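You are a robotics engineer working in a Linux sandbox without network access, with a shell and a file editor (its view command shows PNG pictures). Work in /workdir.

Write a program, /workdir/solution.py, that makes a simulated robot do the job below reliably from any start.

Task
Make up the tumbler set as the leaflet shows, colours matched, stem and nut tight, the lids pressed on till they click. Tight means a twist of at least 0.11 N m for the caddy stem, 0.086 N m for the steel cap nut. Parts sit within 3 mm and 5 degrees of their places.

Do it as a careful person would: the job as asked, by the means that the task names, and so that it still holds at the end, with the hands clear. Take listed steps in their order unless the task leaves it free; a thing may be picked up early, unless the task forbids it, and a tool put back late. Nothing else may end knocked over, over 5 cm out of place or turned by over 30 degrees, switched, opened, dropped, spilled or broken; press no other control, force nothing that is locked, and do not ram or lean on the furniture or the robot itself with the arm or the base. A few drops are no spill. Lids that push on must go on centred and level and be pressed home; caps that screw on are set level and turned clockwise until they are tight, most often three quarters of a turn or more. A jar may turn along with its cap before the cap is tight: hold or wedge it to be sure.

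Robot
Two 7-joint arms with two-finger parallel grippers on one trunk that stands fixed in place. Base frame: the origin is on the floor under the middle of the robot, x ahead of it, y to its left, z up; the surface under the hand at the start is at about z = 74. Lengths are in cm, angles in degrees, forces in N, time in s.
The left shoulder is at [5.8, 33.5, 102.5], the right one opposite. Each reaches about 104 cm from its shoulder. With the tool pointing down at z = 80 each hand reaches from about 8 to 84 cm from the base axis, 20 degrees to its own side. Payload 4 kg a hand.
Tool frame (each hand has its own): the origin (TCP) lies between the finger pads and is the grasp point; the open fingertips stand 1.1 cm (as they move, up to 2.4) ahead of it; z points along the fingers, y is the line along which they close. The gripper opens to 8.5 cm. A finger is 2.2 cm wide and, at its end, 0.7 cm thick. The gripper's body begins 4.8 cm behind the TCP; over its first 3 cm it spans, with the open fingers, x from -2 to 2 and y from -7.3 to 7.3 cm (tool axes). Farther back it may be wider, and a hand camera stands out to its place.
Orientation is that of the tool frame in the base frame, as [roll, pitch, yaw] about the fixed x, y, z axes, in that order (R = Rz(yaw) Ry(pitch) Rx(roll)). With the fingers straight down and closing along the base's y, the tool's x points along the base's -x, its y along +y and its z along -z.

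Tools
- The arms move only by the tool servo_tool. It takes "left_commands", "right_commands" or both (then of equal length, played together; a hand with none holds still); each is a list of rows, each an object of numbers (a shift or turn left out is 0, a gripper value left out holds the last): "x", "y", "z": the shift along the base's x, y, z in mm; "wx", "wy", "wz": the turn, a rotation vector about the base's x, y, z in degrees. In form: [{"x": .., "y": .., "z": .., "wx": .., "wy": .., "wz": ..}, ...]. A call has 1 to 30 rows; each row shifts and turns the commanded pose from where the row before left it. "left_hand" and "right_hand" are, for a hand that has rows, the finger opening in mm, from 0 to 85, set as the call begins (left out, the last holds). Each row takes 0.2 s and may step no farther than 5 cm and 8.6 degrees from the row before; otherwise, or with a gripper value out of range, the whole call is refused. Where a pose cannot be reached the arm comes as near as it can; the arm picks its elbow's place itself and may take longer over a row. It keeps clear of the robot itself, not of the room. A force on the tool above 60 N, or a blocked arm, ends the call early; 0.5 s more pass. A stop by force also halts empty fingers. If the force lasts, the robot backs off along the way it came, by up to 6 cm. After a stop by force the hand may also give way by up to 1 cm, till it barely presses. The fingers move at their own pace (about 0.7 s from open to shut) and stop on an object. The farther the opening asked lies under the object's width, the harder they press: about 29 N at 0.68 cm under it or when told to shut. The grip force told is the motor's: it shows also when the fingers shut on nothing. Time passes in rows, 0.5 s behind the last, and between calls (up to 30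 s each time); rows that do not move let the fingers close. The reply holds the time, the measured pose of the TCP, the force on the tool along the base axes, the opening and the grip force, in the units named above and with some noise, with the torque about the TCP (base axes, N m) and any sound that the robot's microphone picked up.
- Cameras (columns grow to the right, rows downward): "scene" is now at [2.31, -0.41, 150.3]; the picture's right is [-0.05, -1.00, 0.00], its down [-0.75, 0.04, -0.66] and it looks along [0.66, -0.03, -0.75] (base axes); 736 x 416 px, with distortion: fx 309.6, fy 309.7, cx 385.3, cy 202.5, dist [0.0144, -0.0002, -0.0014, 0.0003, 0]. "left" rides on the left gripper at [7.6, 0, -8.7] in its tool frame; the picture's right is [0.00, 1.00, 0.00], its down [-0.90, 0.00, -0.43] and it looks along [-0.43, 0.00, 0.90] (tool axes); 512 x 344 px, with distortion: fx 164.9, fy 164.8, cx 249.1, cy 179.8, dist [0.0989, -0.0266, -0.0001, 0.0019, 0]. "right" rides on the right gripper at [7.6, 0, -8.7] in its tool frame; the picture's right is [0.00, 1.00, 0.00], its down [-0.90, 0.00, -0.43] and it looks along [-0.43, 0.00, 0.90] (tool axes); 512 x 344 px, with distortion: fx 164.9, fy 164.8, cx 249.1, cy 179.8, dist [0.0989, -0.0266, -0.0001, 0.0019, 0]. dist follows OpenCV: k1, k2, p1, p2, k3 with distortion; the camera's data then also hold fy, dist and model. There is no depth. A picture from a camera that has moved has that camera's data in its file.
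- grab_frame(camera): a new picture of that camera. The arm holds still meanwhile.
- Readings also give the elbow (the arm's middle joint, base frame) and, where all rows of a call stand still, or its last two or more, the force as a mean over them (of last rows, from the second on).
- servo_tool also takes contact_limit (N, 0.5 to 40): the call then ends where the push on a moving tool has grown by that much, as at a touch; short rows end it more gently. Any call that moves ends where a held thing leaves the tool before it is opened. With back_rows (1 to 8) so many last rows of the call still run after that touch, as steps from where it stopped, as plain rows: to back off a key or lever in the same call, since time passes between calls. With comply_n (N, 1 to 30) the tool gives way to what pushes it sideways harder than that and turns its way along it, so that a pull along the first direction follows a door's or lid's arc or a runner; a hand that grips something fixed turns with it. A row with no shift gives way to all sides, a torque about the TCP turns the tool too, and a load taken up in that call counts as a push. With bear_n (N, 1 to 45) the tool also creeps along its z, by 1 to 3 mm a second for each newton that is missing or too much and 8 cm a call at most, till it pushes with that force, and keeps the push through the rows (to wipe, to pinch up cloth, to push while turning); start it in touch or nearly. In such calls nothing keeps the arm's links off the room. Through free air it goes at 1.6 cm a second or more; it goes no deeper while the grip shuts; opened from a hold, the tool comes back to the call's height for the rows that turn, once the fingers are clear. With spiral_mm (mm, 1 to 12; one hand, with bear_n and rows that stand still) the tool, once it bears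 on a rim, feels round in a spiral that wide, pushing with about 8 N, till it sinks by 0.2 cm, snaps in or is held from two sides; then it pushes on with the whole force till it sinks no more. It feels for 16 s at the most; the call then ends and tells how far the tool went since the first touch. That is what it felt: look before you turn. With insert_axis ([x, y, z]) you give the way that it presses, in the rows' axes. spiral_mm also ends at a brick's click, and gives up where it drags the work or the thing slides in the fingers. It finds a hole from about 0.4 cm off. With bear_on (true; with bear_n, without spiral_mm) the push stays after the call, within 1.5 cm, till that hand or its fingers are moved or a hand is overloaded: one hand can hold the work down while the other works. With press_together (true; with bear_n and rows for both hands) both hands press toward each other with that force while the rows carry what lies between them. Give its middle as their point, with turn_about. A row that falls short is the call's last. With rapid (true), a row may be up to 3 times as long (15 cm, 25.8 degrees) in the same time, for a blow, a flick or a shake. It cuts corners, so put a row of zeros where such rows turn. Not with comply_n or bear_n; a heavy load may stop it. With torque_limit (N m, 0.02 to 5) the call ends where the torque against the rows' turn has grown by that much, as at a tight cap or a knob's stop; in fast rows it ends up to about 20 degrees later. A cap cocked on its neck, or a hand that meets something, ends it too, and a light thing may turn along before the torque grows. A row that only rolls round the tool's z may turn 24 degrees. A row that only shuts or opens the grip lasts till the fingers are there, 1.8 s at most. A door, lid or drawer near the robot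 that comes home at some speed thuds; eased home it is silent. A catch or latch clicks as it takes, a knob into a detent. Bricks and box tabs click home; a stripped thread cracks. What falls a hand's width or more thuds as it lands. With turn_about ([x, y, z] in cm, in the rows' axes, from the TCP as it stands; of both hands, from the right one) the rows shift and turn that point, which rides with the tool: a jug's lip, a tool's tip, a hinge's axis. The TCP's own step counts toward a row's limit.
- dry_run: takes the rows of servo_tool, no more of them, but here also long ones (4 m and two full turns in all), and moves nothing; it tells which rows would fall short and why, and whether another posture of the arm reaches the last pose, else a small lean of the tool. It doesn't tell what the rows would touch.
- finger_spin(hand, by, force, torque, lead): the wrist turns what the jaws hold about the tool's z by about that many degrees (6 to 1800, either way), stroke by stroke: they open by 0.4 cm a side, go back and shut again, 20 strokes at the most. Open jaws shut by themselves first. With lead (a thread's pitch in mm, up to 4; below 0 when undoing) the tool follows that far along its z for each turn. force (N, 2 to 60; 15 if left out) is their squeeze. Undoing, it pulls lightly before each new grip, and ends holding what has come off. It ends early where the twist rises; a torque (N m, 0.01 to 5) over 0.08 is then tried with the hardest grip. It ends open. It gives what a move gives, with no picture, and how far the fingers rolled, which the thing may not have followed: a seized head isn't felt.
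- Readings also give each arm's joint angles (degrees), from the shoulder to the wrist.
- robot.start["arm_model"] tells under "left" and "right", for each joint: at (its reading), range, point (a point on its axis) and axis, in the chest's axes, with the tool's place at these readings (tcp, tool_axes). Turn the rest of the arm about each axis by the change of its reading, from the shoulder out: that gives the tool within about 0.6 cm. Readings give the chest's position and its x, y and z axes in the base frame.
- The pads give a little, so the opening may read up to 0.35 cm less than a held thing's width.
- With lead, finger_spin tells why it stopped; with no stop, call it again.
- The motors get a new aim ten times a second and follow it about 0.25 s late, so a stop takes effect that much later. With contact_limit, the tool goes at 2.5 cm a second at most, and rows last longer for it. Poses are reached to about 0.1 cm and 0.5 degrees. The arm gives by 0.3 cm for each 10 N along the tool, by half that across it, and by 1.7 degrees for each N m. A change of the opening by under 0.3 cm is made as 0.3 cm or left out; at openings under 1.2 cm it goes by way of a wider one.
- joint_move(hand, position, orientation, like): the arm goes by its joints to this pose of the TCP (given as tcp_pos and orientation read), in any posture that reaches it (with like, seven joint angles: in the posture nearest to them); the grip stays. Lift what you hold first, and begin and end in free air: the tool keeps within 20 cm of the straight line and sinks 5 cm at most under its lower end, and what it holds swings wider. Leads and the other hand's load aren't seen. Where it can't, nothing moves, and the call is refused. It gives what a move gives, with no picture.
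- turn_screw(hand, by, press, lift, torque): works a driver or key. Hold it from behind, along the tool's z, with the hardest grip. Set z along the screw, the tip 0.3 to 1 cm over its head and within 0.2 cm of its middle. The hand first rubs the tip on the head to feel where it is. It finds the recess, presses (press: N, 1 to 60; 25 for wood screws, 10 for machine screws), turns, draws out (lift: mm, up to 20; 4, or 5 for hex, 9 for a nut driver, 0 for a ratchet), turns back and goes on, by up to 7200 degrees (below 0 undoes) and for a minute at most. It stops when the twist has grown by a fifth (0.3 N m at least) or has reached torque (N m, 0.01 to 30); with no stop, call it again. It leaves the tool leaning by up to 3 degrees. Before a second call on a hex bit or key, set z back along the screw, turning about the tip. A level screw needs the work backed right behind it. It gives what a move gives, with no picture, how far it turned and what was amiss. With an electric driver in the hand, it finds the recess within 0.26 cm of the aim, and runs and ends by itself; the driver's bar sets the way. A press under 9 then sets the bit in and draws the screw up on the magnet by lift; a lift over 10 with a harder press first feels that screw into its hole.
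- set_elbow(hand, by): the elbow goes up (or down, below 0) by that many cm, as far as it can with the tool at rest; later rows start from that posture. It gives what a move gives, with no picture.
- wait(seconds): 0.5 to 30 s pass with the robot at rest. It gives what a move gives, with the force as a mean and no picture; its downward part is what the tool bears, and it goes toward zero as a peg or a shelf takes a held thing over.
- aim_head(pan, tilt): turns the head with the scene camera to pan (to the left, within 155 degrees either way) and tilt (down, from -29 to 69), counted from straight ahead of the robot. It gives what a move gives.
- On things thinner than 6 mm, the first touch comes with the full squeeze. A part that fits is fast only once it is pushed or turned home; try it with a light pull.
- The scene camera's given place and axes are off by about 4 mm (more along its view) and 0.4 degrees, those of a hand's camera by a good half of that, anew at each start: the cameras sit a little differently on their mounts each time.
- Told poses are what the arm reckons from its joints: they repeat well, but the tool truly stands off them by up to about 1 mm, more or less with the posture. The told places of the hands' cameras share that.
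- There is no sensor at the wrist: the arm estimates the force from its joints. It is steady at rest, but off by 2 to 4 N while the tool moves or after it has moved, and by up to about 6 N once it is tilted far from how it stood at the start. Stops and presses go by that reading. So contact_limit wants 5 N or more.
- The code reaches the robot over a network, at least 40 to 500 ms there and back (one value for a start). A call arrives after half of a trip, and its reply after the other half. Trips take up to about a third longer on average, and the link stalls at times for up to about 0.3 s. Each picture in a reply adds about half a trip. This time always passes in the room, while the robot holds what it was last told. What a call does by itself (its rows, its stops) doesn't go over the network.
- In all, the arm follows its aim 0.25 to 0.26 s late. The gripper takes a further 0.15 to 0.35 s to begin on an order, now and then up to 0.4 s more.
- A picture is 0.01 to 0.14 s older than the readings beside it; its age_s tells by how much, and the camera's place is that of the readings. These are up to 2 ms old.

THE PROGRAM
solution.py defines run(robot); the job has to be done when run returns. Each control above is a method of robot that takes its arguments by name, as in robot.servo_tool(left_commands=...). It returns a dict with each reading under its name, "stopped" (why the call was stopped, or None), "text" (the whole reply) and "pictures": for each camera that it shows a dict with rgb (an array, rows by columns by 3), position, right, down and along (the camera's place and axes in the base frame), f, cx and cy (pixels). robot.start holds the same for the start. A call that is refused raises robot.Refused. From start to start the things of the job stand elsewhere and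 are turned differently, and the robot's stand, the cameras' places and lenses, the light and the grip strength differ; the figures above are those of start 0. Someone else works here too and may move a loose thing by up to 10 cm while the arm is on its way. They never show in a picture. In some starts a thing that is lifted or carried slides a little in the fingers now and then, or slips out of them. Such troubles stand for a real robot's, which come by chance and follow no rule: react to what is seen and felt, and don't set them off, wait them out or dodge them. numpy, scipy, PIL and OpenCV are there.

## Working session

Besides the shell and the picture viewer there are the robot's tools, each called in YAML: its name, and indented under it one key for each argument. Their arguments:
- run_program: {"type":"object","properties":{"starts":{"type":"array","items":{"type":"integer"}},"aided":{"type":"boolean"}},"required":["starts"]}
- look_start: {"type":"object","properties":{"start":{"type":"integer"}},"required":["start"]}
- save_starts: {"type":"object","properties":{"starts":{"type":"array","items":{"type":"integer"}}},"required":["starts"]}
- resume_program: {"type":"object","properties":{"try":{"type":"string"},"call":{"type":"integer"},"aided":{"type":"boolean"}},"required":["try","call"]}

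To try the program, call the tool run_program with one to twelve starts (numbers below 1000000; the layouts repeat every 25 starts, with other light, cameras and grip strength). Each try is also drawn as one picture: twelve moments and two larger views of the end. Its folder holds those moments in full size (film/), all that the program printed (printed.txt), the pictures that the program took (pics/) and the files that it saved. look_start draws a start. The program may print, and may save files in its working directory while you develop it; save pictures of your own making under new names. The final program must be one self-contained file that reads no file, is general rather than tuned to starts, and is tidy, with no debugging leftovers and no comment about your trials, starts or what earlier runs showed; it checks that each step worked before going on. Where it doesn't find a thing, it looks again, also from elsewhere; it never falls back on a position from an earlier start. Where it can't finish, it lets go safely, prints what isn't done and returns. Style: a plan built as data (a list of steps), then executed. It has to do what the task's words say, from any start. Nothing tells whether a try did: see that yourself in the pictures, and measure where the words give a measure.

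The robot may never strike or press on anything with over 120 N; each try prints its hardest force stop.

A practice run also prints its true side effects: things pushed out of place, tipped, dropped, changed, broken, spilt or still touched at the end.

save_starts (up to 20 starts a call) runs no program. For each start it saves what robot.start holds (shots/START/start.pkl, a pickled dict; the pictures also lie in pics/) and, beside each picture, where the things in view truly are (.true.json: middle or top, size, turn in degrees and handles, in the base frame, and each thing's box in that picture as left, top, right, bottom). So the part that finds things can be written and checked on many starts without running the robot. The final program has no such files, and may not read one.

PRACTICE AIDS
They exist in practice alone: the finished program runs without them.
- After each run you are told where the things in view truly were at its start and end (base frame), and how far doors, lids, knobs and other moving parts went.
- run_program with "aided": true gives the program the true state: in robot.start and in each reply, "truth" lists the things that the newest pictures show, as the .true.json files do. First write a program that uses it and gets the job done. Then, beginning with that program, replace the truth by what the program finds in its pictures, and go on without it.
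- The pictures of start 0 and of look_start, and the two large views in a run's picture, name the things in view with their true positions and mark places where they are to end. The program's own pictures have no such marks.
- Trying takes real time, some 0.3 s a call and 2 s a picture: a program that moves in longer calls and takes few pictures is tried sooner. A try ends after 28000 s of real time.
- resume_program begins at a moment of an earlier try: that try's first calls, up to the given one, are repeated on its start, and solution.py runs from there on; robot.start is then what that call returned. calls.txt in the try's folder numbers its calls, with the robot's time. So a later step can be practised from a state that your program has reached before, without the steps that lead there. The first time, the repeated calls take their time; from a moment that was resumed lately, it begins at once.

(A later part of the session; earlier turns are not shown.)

run_program:
  starts: [0]

```text
start 0: the program ran to its end; ended at 43 s after 35 calls; force stops 0; side effects: none; picture: runs/004_start0/film.png
truly, at the start (base frame, cm): tumbler caddy middle [67.6, 5.0, 75.6], turned -90.0 degrees; teal silicone boot middle [63.1, 39.1, 75.9], turned -176.0 degrees; teal tumbler middle [68.4, 30.5, 79.3], turned -90.0 degrees; steel straw middle [75.7, -10.1, 81.7], turned -91.0 degrees; orange silicone boot middle [54.1, 40.9, 75.9], turned -92.0 degrees; orange tumbler middle [83.3, 30.9, 78.7], turned 76.0 degrees; steel straw middle [75.5, -15.3, 81.7], turned -91.0 degrees; green silicone boot middle [60.9, 27.5, 75.9], turned -90.0 degrees; green tumbler middle [69.7, 41.8, 79.3], turned 96.0 degrees; steel straw middle [75.4, -20.5, 81.7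], turned -91.0 degrees; purple silicone boot middle [53.4, 27.5, 75.9], turned -90.0 degrees; purple tumbler middle [75.7, 34.3, 79.3], turned 117.0 degrees; steel straw middle [75.3, -25.7, 81.7], turned -91.0 degrees; round caddy grip middle [60.5, -21.1, 75.5], turned 66.0 degrees; teal tumbler lid middle [54.0, -30.5, 75.4], turned 95.0 degrees; orange tumbler lid middle [66.1, -10.3, 75.4], turned 28.0 degrees
truly, at the end (base frame, cm): tumbler caddy middle [67.6, 5.0, 75.6], turned -90.0 degrees; teal silicone boot middle [63.1, 39.1, 75.9], turned -176.0 degrees; teal tumbler middle [68.4, 30.5, 79.3], turned -90.0 degrees; steel straw middle [75.7, -10.1, 81.7], turned -91.0 degrees; orange silicone boot middle [54.1, 40.9, 75.9], turned -92.0 degrees; orange tumbler middle [83.3, 30.9, 78.7], turned 76.0 degrees; steel straw middle [75.5, -15.3, 81.7], turned -91.0 degrees; green silicone boot middle [60.9, 27.5, 75.9], turned -90.0 degrees; green tumbler middle [69.7, 41.8, 79.3], turned 96.0 degrees; steel straw middle [75.4, -20.5, 81.7], turned -91.0 degrees; purple silicone boot middle [53.4, 27.5, 75.9], turned -90.0 degrees; purple tumbler middle [75.7, 34.3, 79.3], turned 117.0 degrees; steel straw middle [75.3, -25.7, 81.7], turned -91.0 degrees; round caddy grip middle [60.5, -21.1, 75.5], turned 66.0 degrees; teal tumbler lid middle [54.0, -30.5, 75.4], turned 95.0 degrees; orange tumbler lid middle [66.1, -10.3, 75.4], turned 28.0 degrees
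ilt: [-3.0, 48.5]
clock: 16.6
left_tcp_pos: [45.09, 49.93, 112.0]
left_orientation: [180.0, 0.0, 179.9]
left_force: [-0.7, 0.7, 1.3]
left_wrist_torque: [-0.23, -0.19, 0.17]
left_width: 8.51
left_grasp_force: 0.0
left_joint angles: [-65.3, 31.8, -76.8, 73.3, 31.2, 97.4, 175.2]
left_elbow: [14.1, 53.1, 138.6]
right_tcp_pos: [77.84, 15.97, 103.9]
right_orientation: [179.4, 45.2, 179.6]
right_force: [1.0, -1.6, -0.9]
right_wrist_torque: [0.11, -0.09, 0.16]
right_width: 8.51
right_grasp_force: 0.0
right_joint angles: [44.2, 71.9, -42.7, 1.1, 73.6, 74.1, 135.3]
right_elbow: [35.1, -5.71, 116.0]
right hand out of reach, approached as far as the arm can: row 4 (row 4: joint 4 at its end (1 is at the shoulder); short by 1.1 cm and 0.0 degrees)
right joints allow a turn about the tool's z of: [310.0, -40.0]
chest position: [-0.01, 0.0, 102.47]
chest axes: [[1.0, 0.0, 0.0], [0.0, 1.0, 0.0], [0.0, 0.0, 1.0]]
head pan, tilt: [-3.0, 48.5]
clock: 18.8
left_tcp_pos: [45.09, 49.93, 111.99]
left_orientation: [180.0, 0.0, 179.9]
left_force: [-0.4, 1.9, 0.8]
left_wrist_torque: [-0.4, -0.17, 0.16]
left_width: 8.51
left_grasp_force: 0.1
left_joint angles: [-65.3, 31.8, -76.8, 73.3, 31.2, 97.4, 175.3]
left_elbow: [14.1, 53.1, 138.6]
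right_tcp_pos: [79.07, 14.04, 97.01]
right_orientation: [-179.9, 45.1, -179.8]
right_force: [0.0, -1.3, -0.3]
right_wrist_torque: [0.06, -0.12, 0.16]
right_width: 8.51
right_grasp_force: 0.1
right_joint angles: [35.1, 68.4, -40.3, 27.0, 75.2, 64.4, 119.2]
right_elbow: [38.3, -11.22, 118.31]
right joints allow a turn about the tool's z of: [290.0, -50.0]
chest position: [-0.01, 0.0, 102.47]
chest axes: [[1.0, 0.0, 0.0], [0.0, 1.0, 0.0], [0.0, 0.0, 1.0]]
head pan, tilt: [-3.0, 48.5]
clock: 20.6
left_tcp_pos: [45.11, 49.92, 111.99]
left_orientation: [180.0, 0.0, 179.9]
left_force: [-2.3, 2.8, 0.5]
left_wrist_torque: [-0.53, -0.49, 0.12]
left_width: 8.51
left_grasp_force: 0.0
left_joint angles: [-65.3, 31.8, -76.8, 73.3, 31.2, 97.4, 175.2]
left_elbow: [14.1, 53.1, 138.6]
right_tcp_pos: [78.96, 1.88, 97.06]
right_orientation: [-179.9, 45.2, -179.8]
right_force: [1.2, 1.1, -1.5]
right_wrist_torque: [-0.18, -0.11, -0.03]
right_width: 8.51
right_grasp_force: 0.0
right_joint angles: [18.1, 55.9, -40.5, 58.8, 78.2, 53.9, 107.0]
right_elbow: [39.1, -22.9, 126.42]
right joints allow a turn about the tool's z of: [350.0, -60.0]
chest position: [-0.01, 0.0, 102.47]
chest axes: [[1.0, -0.0001, 0.0], [0.0001, 1.0, 0.0], [0.0, 0.0, 1.0]]
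head pan, tilt: [-3.0, 48.5]
```

```bash
cd /workdir; ls runs/004_start0 runs/004_start0/*/ | head -120; head -80 runs/004_start0/printed.txt; cat runs/004_start0/calls.txt | cut -c1-200
```

```text
runs/004_start0:
calls.txt
film
film.png
pics
printed.txt
solution.py
x_cad0.pkl
x_cad0.png
x_cad1.pkl
x_cad1.png
x_leaf0.pkl
x_leaf0.png
x_leaf1.pkl
x_leaf1.png
x_leaf2.pkl
x_leaf2.png
x_leaf3.pkl
x_leaf3.png
x_leaf4.pkl
x_leaf4.png
x_leaf5.pkl
x_leaf5.png
x_ltray0.pkl
x_ltray0.png
x_ltray1.pkl
x_ltray1.png
x_scene.pkl
x_scene.png
x_tray0.pkl
x_tray0.png
x_tray1.pkl
x_tray1.png
x_tray2.pkl
x_tray2.png
x_tray3.pkl
x_tray3.png

runs/004_start0/film/:
00_0s.png
01_6s.png
02_6s.png
03_7s.png
04_13s.png
05_19s.png
06_19s.png
07_24s.png
08_30s.png
09_36s.png
10_41s.png
11_43s.png

runs/004_start0/pics/:
000_left.json
000_left.png
000_right.json
000_right.png
000_scene.json
000_scene.png
004_scene.json
004_scene.png
005_scene.json
005_scene.png
007_right.json
007_right.png
010_right.json
010_right.png
012_right.json
012_right.png
014_right.json
014_right.png
017_right.json
017_right.png
019_right.json
019_right.png
021_right.json
021_right.png
024_right.json
024_right.png
027_right.json
027_right.png
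030_right.json
030_right.png
032_right.json
032_right.png
034_right.json
034_right.png
038_left.json
038_left.png
041_left.json
041_left.png
clock: 2.8
left_tcp_pos: [45.05, 50.0, 112.0]
left_orientation: [180.0, 0.0, 179.9]
left_force: [0.4, 0.9, 0.7]
left_wrist_torque: [-0.2, -0.01, 0.14]
left_width: 8.51
left_grasp_force: 0.0
left_joint angles: [-65.3, 31.8, -76.8, 73.3, 31.2, 97.5, 175.3]
left_elbow: [14.1, 53.1, 138.6]
right_tcp_pos: [52.91, -12.16, 101.01]
right_orientation: [180.0, 0.0, -180.0]
right_force: [0.6, 0.1, -0.3]
right_wrist_torque: [0.02, 0.1, -0.02]
right_width: 8.51
right_grasp_force: 0.1
right_joint angles: [3.2, 34.4, -37.6, 72.6, 20.5, 79.7, 140.5]
right_elbow: [29.41, -32.41, 137.39]
left joints allow a turn about the tool's z of: [20.0, -360.0]
chest position: [-0.01, 0.0, 102.47]
chest axes: [[1.0, 0.0, 0.0], [0.0, 1.0, 0.0], [0.0, 0.0, 1.0]]
head pan, tilt: [-3.0, 48.5] ['stopped', 'text', 'clock', 'left_tcp_pos', 'left_orientation', 'left_force', 'left_wrist_torque', 'left_width', 'left_grasp_force', 'left_joint angles', 'left_elbow', 'right_tcp_pos', 'right_orientation', 'right_force', 'right_wrist_torque', 'right_width', 'right_grasp_force', 'right_joint angles', 'right_elbow', "left joints allow a turn about the tool's z of", 'chest position', 'chest axes', 'head pan, tilt', 'pictures'] []
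clock: 6.3
left_tcp_pos: [45.11, 49.91, 111.98]
left_orientation: [180.0, 0.0, 179.9]
left_force: [-1.0, 2.6, 1.3]
left_wrist_torque: [-0.5, -0.2, 0.21]
left_width: 8.51
left_grasp_force: 0.1
left_joint angles: [-65.3, 31.8, -76.8, 73.4, 31.2, 97.4, 175.2]
left_elbow: [14.1, 53.1, 138.6]
right_tcp_pos: [45.05, -49.9, 112.05]
right_orientation: [180.0, -0.1, -180.0]
right_force: [-0.8, -1.3, 0.9]
right_wrist_torque: [0.15, -0.13, -0.01]
right_width: 8.51
right_grasp_force: 0.1
right_joint angles: [-65.2, 31.8, -76.7, 73.2, 31.1, 97.6, 175.3]
right_elbow: [14.11, -53.1, 138.61]
right joints allow a turn about the tool's z of: [360.0, -20.0]
chest position: [-0.01, 0.0, 102.47]
chest axes: [[1.0, 0.0, 0.0], [0.0, 1.0, 0.0], [0.0, 0.0, 1.0]]
head pan, tilt: [-3.0, 48.5]
taken ['stopped', 'text', 'taken', 'pictures']
clock: 13.2
left_tcp_pos: [45.12, 49.91, 111.97]
left_orientation: [180.0, 0.0, 179.9]
left_force: [-1.6, 1.5, 0.3]
left_wrist_torque: [-0.29, -0.36, 0.1]
left_width: 8.51
left_grasp_force: 0.0
left_joint angles: [-65.3, 31.8, -76.8, 73.3, 31.2, 97.4, 175.2]
left_elbow: [14.1, 53.1, 138.6]
right_tcp_pos: [77.91, -6.91, 104.08]
right_orientation: [179.7, 45.2, 179.8]
right_force: [1.0, -1.4, -2.1]
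right_wrist_torque: [0.08, -0.29, 0.21]
right_width: 8.51
right_grasp_force: 0.0
right_joint angles: [5.4, 46.9, -47.8, 67.4, 75.2, 54.1, 112.7]
right_elbow: [36.4, -30.89, 131.58]
right joints allow a turn about the tool's z of: [360.0, -60.0]
chest position: [-0.01, 0.0, 102.47]
chest axes: [[1.0, 0.0, 0.0], [0.0, 1.0, 0.0], [0.0, 0.0, 1.0]]
head pan, tilt: [-3.0, 48.5]
clock: 14.7
left_tcp_pos: [45.1, 49.9, 111.99]
left_orientation: [179.9, 0.0, 179.9]
left_force: [-0.8, 1.0, 0.2]
left_wrist_torque: [-0.27, -0.15, 0.13]
left_width: 8.51
left_grasp_force: 0.0
left_joint angles: [-65.3, 31.8, -76.8, 73.4, 31.2, 97.4, 175.2]
left_elbow: [14.1, 53.1, 138.6]
right_tcp_pos: [78.05, 4.97, 103.93]
right_orientation: [-179.5, 44.7, -179.8]
right_force: [0.7, -2.0, -1.7]
right_wrist_torque: [0.16, -0.21, 0.27]
right_width: 8.51
right_grasp_force: 0.1
right_joint angles: [22.4, 55.6, -45.5, 46.8, 75.5, 64.2, 116.1]
1 2.8 s servo_tool
2 6.3 s servo_tool
3 6.5 s grab_frame
4 6.8 s grab_frame
5 10.6 s servo_tool
6 10.7 s grab_frame
7 13.2 s servo_tool
8 13.3 s grab_frame
9 14.7 s servo_tool
10 14.8 s grab_frame
11 16.6 s servo_tool
12 16.7 s grab_frame
13 18.8 s servo_tool
14 18.9 s grab_frame
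15 20.6 s servo_tool
16 20.7 s grab_frame
17 22.8 s servo_tool
18 22.9 s grab_frame
19 24.0 s servo_tool
20 24.1 s grab_frame
21 26.2 s servo_tool
22 28.1 s servo_tool
23 28.2 s grab_frame
24 29.7 s servo_tool
25 29.8 s grab_frame
26 31.8 s servo_tool
27 31.9 s grab_frame
28 33.2 s servo_tool
29 33.4 s grab_frame
30 35.6 s servo_tool
31 38.6 s servo_tool
32 38.7 s grab_frame
33 41.0 s servo_tool
34 41.1 s grab_frame
35 43.3 s servo_tool
```

```bash
cd /workdir; cat > dev/mont.py <<'E'
import sys
from PIL import Image, ImageDraw
# usage: mont.py out cols scale [crop=l,t,r,b] [rot] files...
out,cols,sc=sys.argv[1],int(sys.argv[2]),float(sys.argv[3]); a=sys.argv[4:]
crop=None;rot=False
if a[0].startswith('crop='): crop=tuple(map(int,a[0][5:].split(',')));a=a[1:]
if a[0]=='rot': rot=True;a=a[1:]
ims=[]
for f in a:
    m=Image.open(f).convert('RGB')
    if crop: m=m.crop(crop)
    if rot: m=m.rotate(180)
    m=m.resize((int(m.width*sc),int(m.height*sc)),Image.BICUBIC); ImageDraw.Draw(m).text((3,3),'/'.join(f.split('/')[-3:]),fill=(255,255,0)); ims.append(m)
w=max(m.width for m in ims);h=max(m.height for m in ims)
W=Image.new('RGB',(w*cols,h*((len(ims)+cols-1)//cols)))
for i,m in enumerate(ims): W.paste(m,((i%cols)*w,(i//cols)*h))
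W.save(out)
E
d=runs/004_start0; python3 dev/mont.py dev/m.png 2 1.9 rot $d/x_leaf1.png $d/x_leaf2.png $d/x_leaf4.png $d/x_leaf5.png; python3 dev/mont.py dev/m2.png 1 3 crop=130,60,610,300 $d/x_scene.png
```

```text
(no output)
```

View /workdir/dev/m.png

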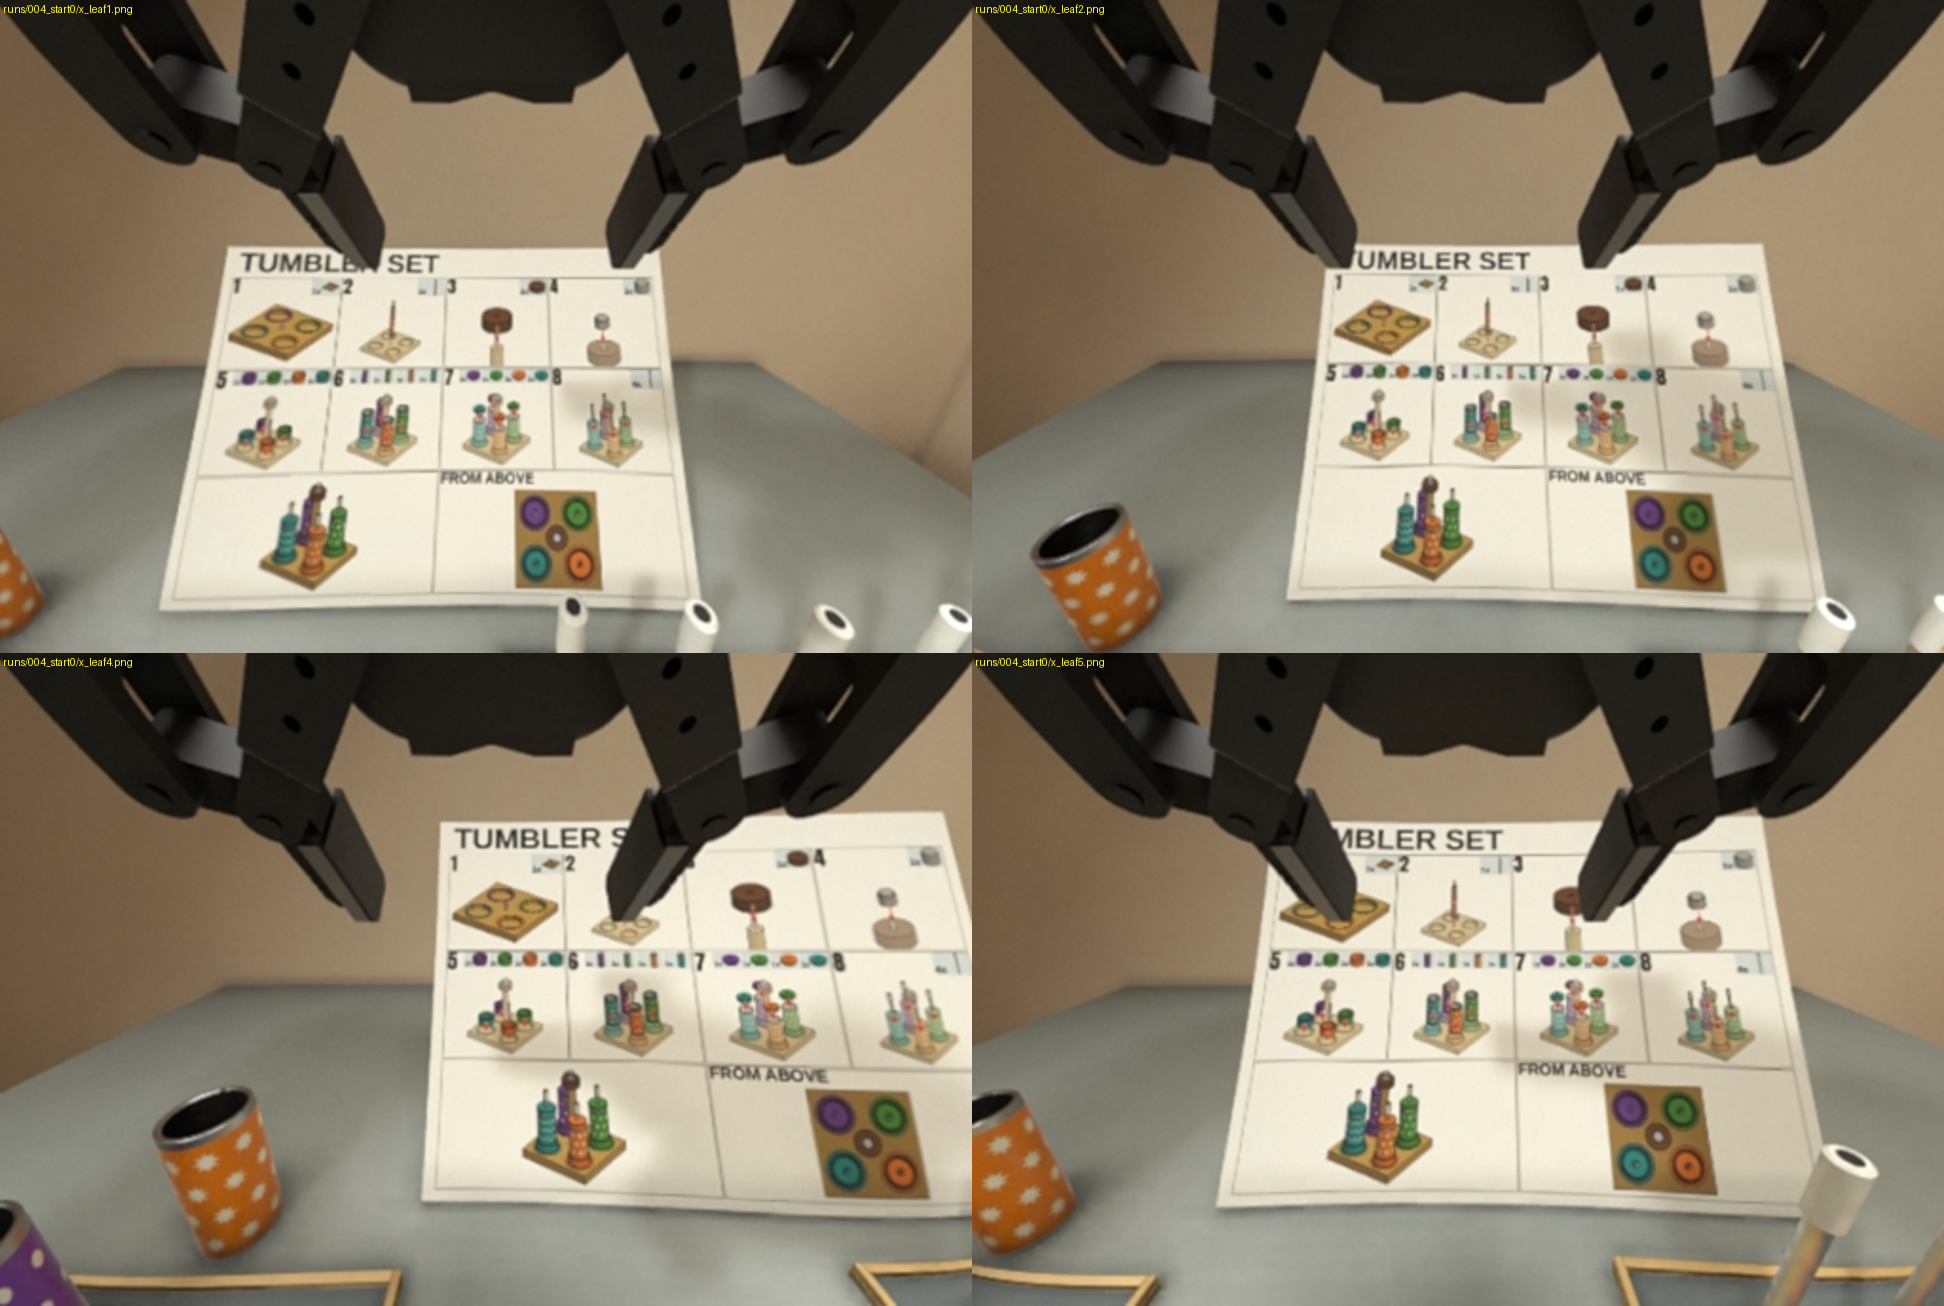

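View /workdir/dev/m2.png

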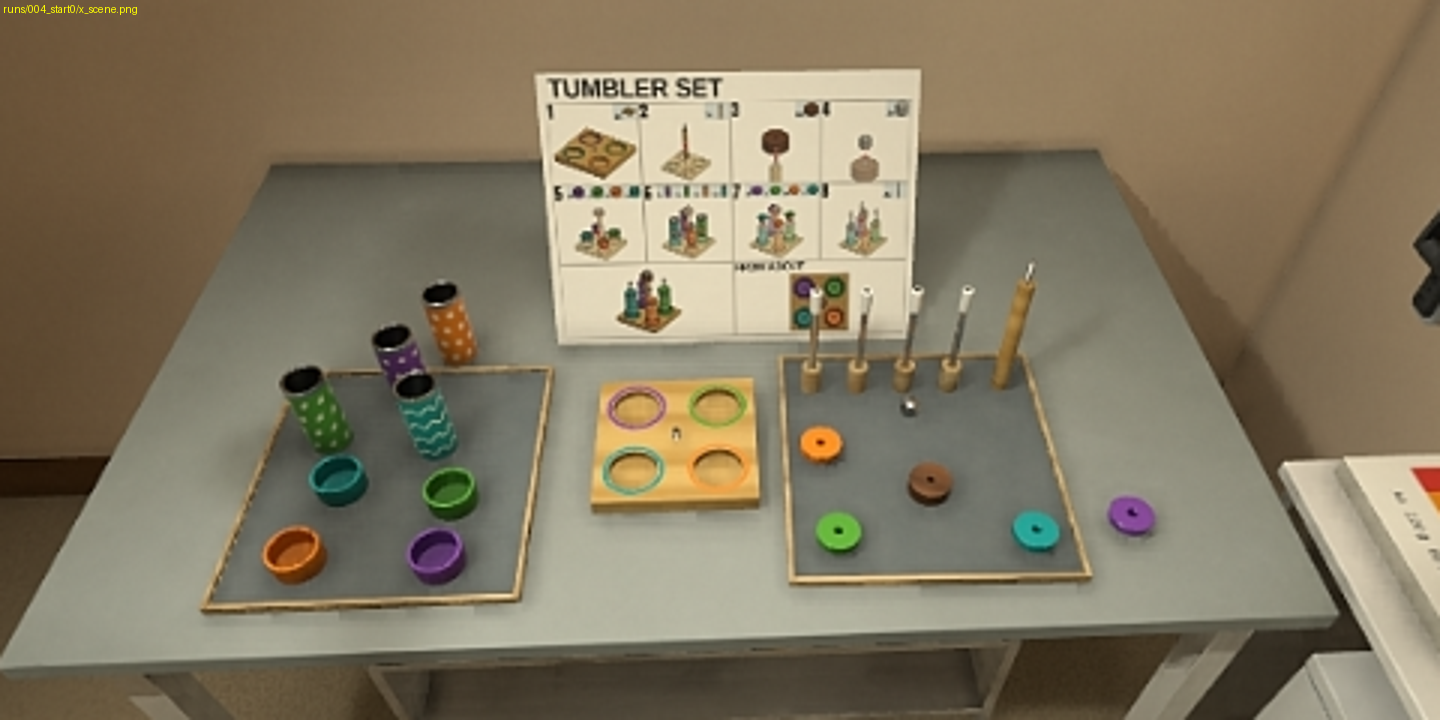

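```bash
cd /workdir; d=runs/004_start0; python3 dev/mont.py dev/m.png 2 1.9 rot $d/x_cad0.png $d/x_cad1.png $d/x_tray0.png $d/x_tray1.png; python3 dev/mont.py dev/m2.png 2 1.9 rot $d/x_tray2.png $d/x_tray3.png $d/x_ltray0.png $d/x_ltray1.png
```

```text
(no output)
```

View /workdir/dev/m.png

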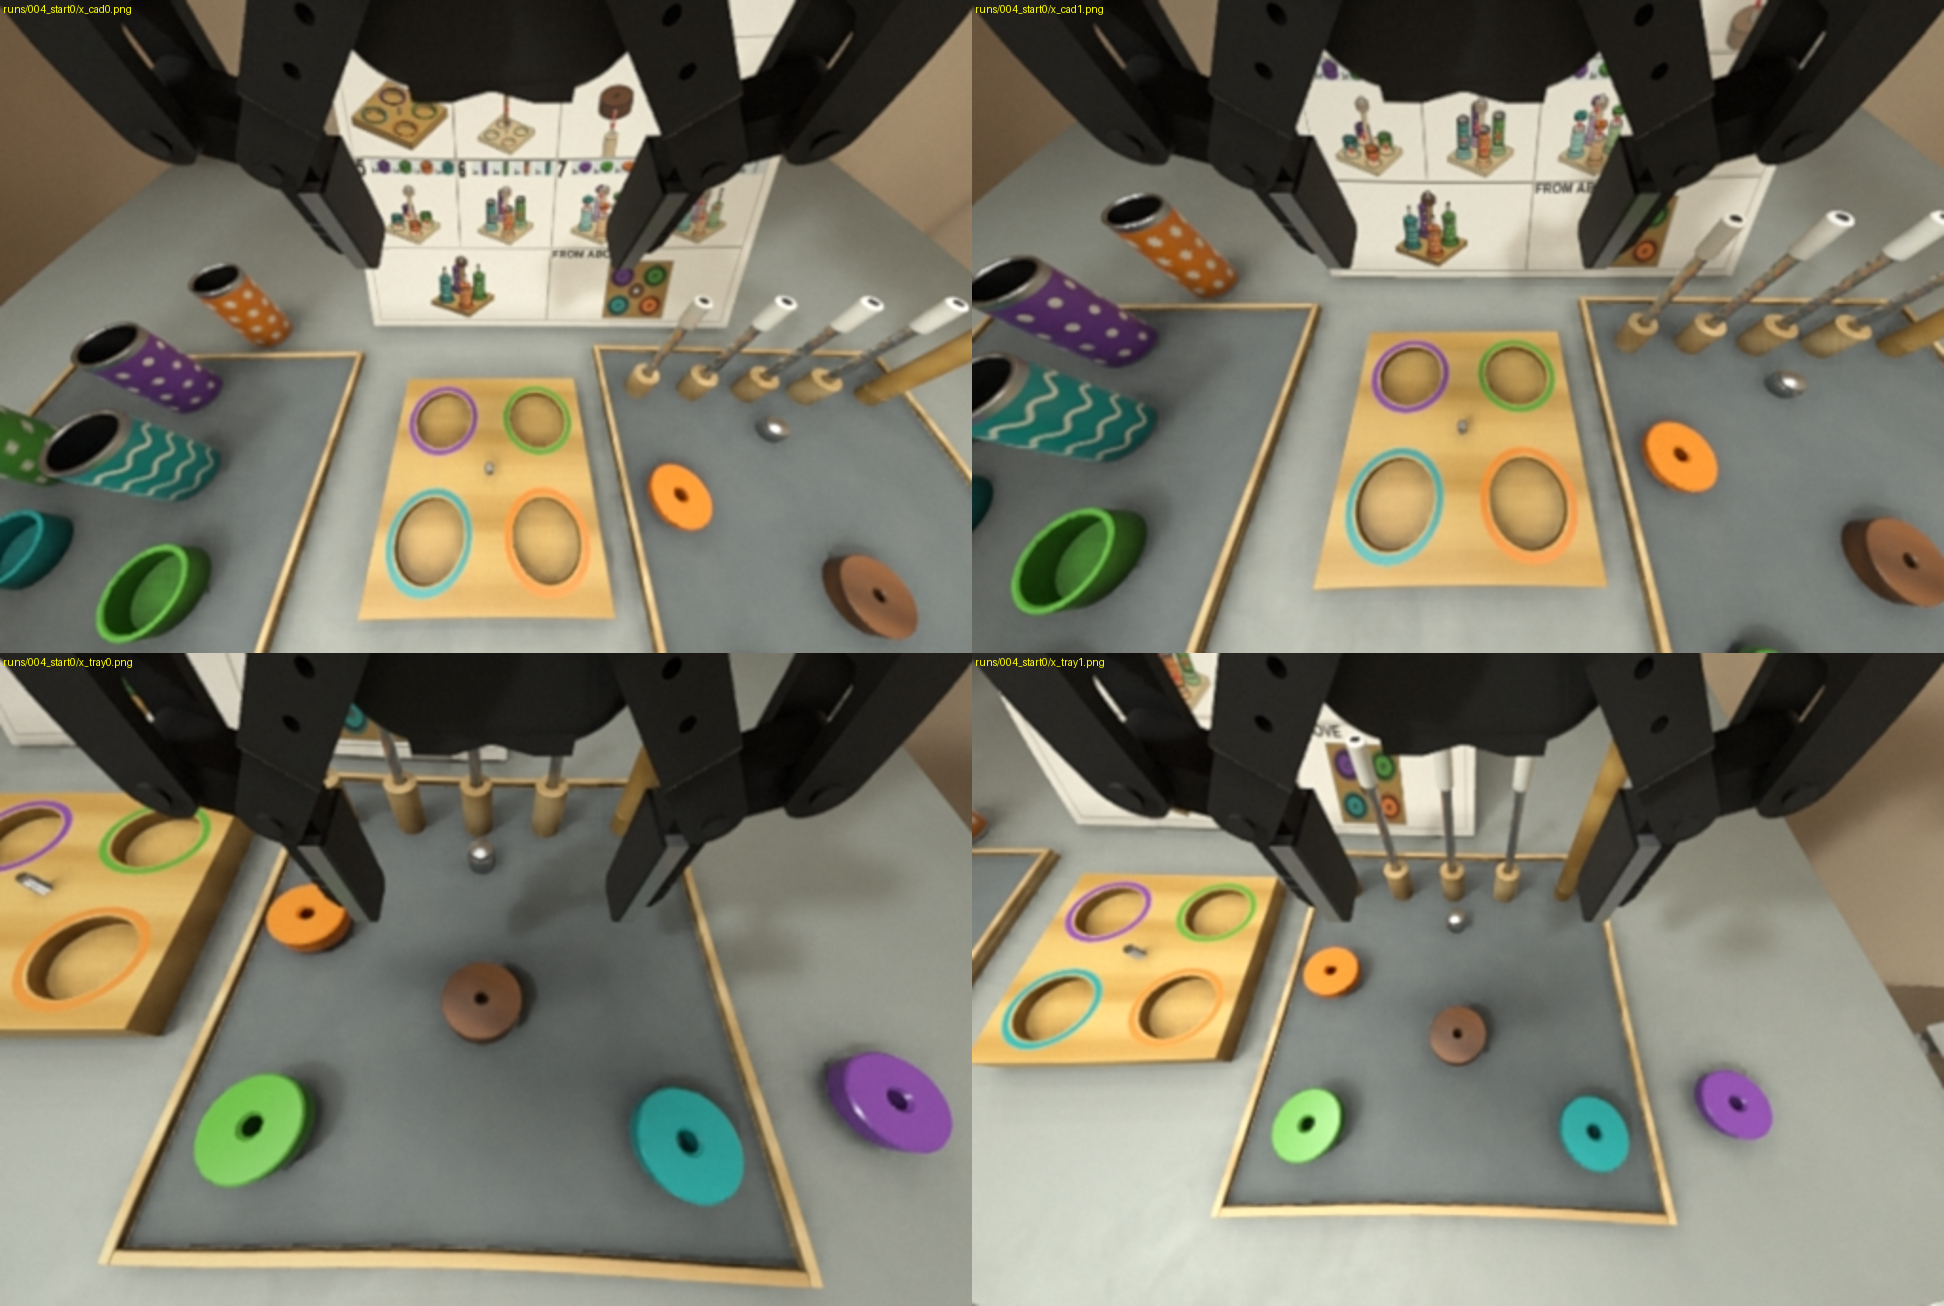

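View /workdir/dev/m2.png

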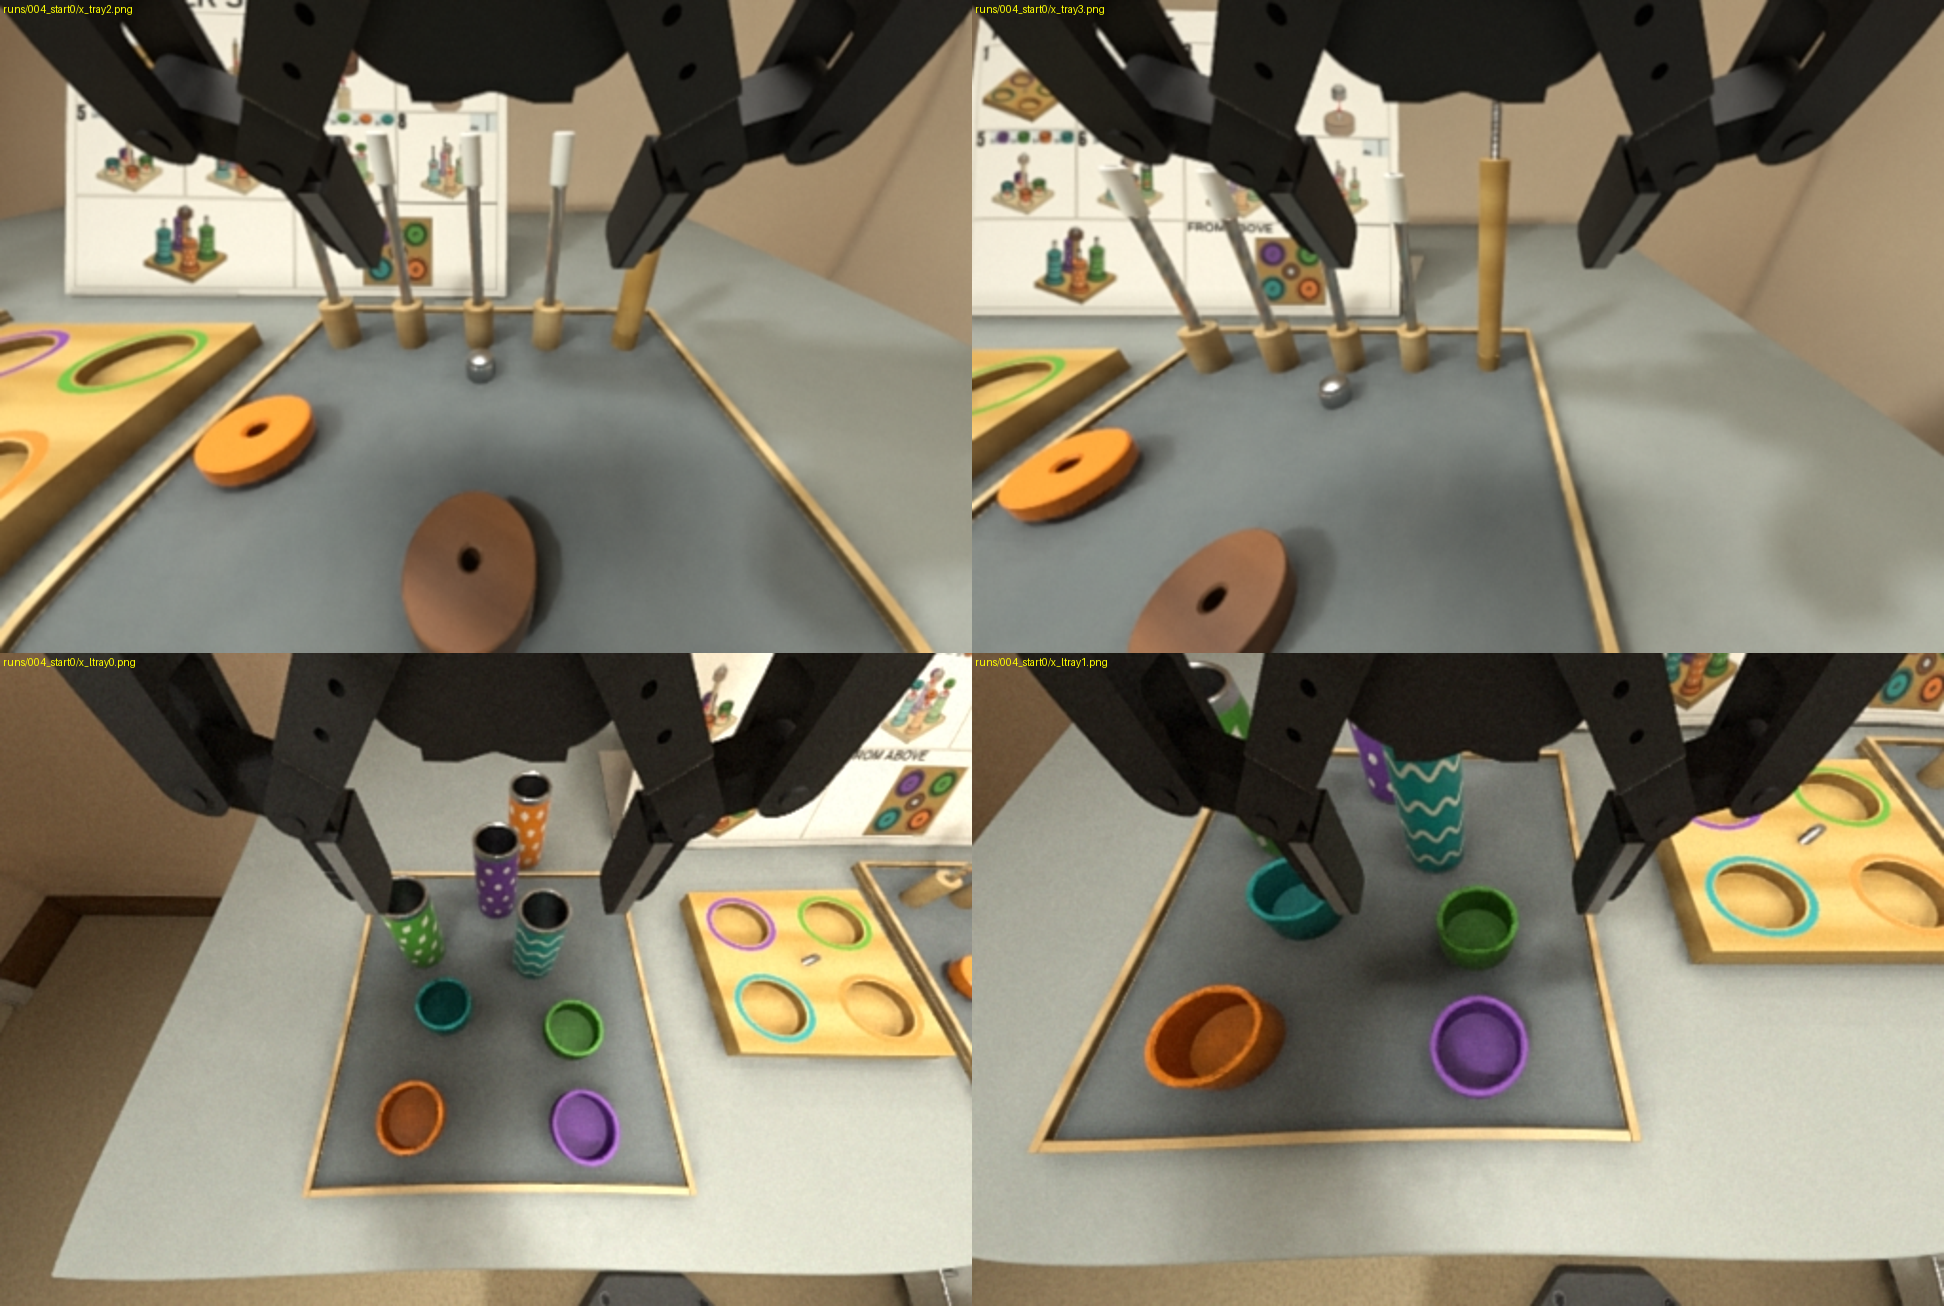

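```bash
cd /workdir; cat > dev/cam.py <<'E'
import numpy as np, cv2, pickle, json
from PIL import Image
class Cam:
    def __init__(s,p):
        s.rgb=p.get('rgb'); s.o=np.array(p['position'],float)
        R=np.array([p['right'],p['down'],p['along']],float); u,_,v=np.linalg.svd(R); s.R=u@v
        s.K=np.array([[p['f'],0,p['cx']],[0,p.get('fy',p['f']),p['cy']],[0,0,1.]]); s.d=np.array(p.get('dist',[0]*5),float)
    def proj(s,P):
        P=np.asarray(P,float); q=(P-s.o)@s.R.T; x=q[...,0]/q[...,2]; y=q[...,1]/q[...,2]; r2=x*x+y*y
        k1,k2,p1,p2,k3=s.d; f=1+k1*r2+k2*r2**2+k3*r2**3
        xd=x*f+2*p1*x*y+p2*(r2+2*x*x); yd=y*f+p1*(r2+2*y*y)+2*p2*x*y
        return np.stack([s.K[0,0]*xd+s.K[0,2],s.K[1,1]*yd+s.K[1,2]],-1)
    def ray(s,uv):
        uv=np.asarray(uv,float); n=cv2.undistortPointsIter(uv.reshape(-1,1,2),s.K,s.d,None,None,(3,30,1e-9)).reshape(uv.shape)
        return np.concatenate([n,np.ones(n.shape[:-1]+(1,))],-1)@s.R
    def onz(s,uv,z):
        r=s.ray(uv); return s.o+r*((z-s.o[2])/r[...,2:3])
    def ortho(s,c,z,half,res=0.05):
        g=np.arange(-half,half+1e-6,res); X,Y=np.meshgrid(c[0]-g,c[1]-g,indexing='ij')
        uv=s.proj(np.stack([X,Y,np.full_like(X,z)],-1)).astype(np.float32)
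        return cv2.remap(s.rgb,uv[...,0],uv[...,1],cv2.INTER_CUBIC)
def load(f):
    if f.endswith('.pkl'): return Cam(pickle.load(open(f,'rb')))
    p=json.load(open(f[:-4]+'.json')); p['rgb']=np.array(Image.open(f).convert('RGB')); return Cam(p)
E
python3 - <<'E'
import sys; sys.path.insert(0,'dev')
from cam import *
import glob
for f in sorted(glob.glob('runs/004_start0/x_*.pkl')):
    c=load(f); print(f,c.o,c.R[2].round(3),c.K[0,0])
c=load('runs/004_start0/x_cad1.pkl')
print(c.proj([[67.6-8.5,-3.5,76],[67.6-8.5,13.5,76],[76.1,-3.5,76],[76.1,13.5,76]]))
E
cat runs/004_start0/pics/019_right.json runs/004_start0/pics/021_right.json runs/004_start0/pics/024_right.json; grep -n -i stopped runs/004_start0/printed.txt | cut -c1-100
```

```text
runs/004_start0/x_cad0.pkl [ 60.96   4.11 105.92] [ 0.618  0.006 -0.786] 164.9
runs/004_start0/x_cad1.pkl [ 61.29   4.33 100.93] [ 0.555  0.006 -0.832] 164.9
runs/004_start0/x_leaf0.pkl [ 48.45  -5.25 112.85] [ 0.943 -0.    -0.334] 164.9
runs/004_start0/x_leaf1.pkl [ 66.37  -6.91 104.9 ] [ 0.943 -0.001 -0.332] 164.9
runs/004_start0/x_leaf2.pkl [ 66.41   5.08 104.82] [ 0.942 -0.001 -0.337] 164.9
runs/004_start0/x_leaf3.pkl [ 66.29  15.95 104.71] [ 0.944  0.004 -0.33 ] 164.9
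runs/004_start0/x_leaf4.pkl [67.51 14.02 97.81] [ 0.943  0.002 -0.333] 164.9
runs/004_start0/x_leaf5.pkl [67.4   1.86 97.84] [ 0.943  0.002 -0.332] 164.9
runs/004_start0/x_ltray0.pkl [ 54.45  34.17 103.73] [ 0.43   0.    -0.903] 164.9
runs/004_start0/x_ltray1.pkl [50.58 27.96 92.66] [ 0.43   0.    -0.903] 164.9
runs/004_start0/x_scene.pkl [  2.31  -0.41 150.3 ] [ 0.662 -0.034 -0.749] 309.6
runs/004_start0/x_tray0.pkl [ 54.42 -21.96  92.67] [ 0.427  0.001 -0.904] 164.9
runs/004_start0/x_tray1.pkl [ 54.4  -21.97 100.79] [ 0.431 -0.002 -0.903] 164.9
runs/004_start0/x_tray2.pkl [ 54.76 -22.02  88.86] [ 0.869  0.006 -0.495] 164.9
runs/004_start0/x_tray3.pkl [ 54.71 -30.03  90.75] [ 0.873 -0.002 -0.488] 164.9
[[177.13780473  39.49627566]
 [329.96457754  38.5924684 ]
 [203.14965503 171.31863902]
 [300.79138133 170.74822696]]
{"position": [67.4, 1.86, 97.84], "right": [-0.0018, 1.0, -0.0002], "down": [0.332, 0.0008, 0.9433], "along": [0.9433, 0.0016, -0.332], "f": 164.9, "cx": 249.1, "cy": 179.8, "fy": 164.8, "dist": [0.0989, -0.0266, -0.0001, 0.0019, 0], "model": "radial", "age_s": 0.044}{"position": [60.96, 4.11, 105.92], "right": [0.0004, 1.0, 0.0074], "down": [0.7862, -0.0048, 0.618], "along": [0.6181, 0.0056, -0.7861], "f": 164.9, "cx": 249.1, "cy": 179.8, "fy": 164.8, "dist": [0.0989, -0.0266, -0.0001, 0.0019, 0], "model": "radial", "age_s": 0.042}{"position": [61.29, 4.33, 100.93], "right": [0.0016, 1.0, 0.008], "down": [0.8317, -0.0058, 0.5552], "along": [0.5552, 0.0059, -0.8317], "f": 164.9, "cx": 249.1, "cy": 179.8, "fy": 164.8, "dist": [0.0989, -0.0266, -0.0001, 0.0019, 0], "model": "radial", "age_s": 0.03}21:head pan, tilt: [-3.0, 48.5] ['stopped', 'text', 'clock', 'left_tcp_pos', 'left_orientation', 'le
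43:taken ['stopped', 'text', 'taken', 'pictures']
```

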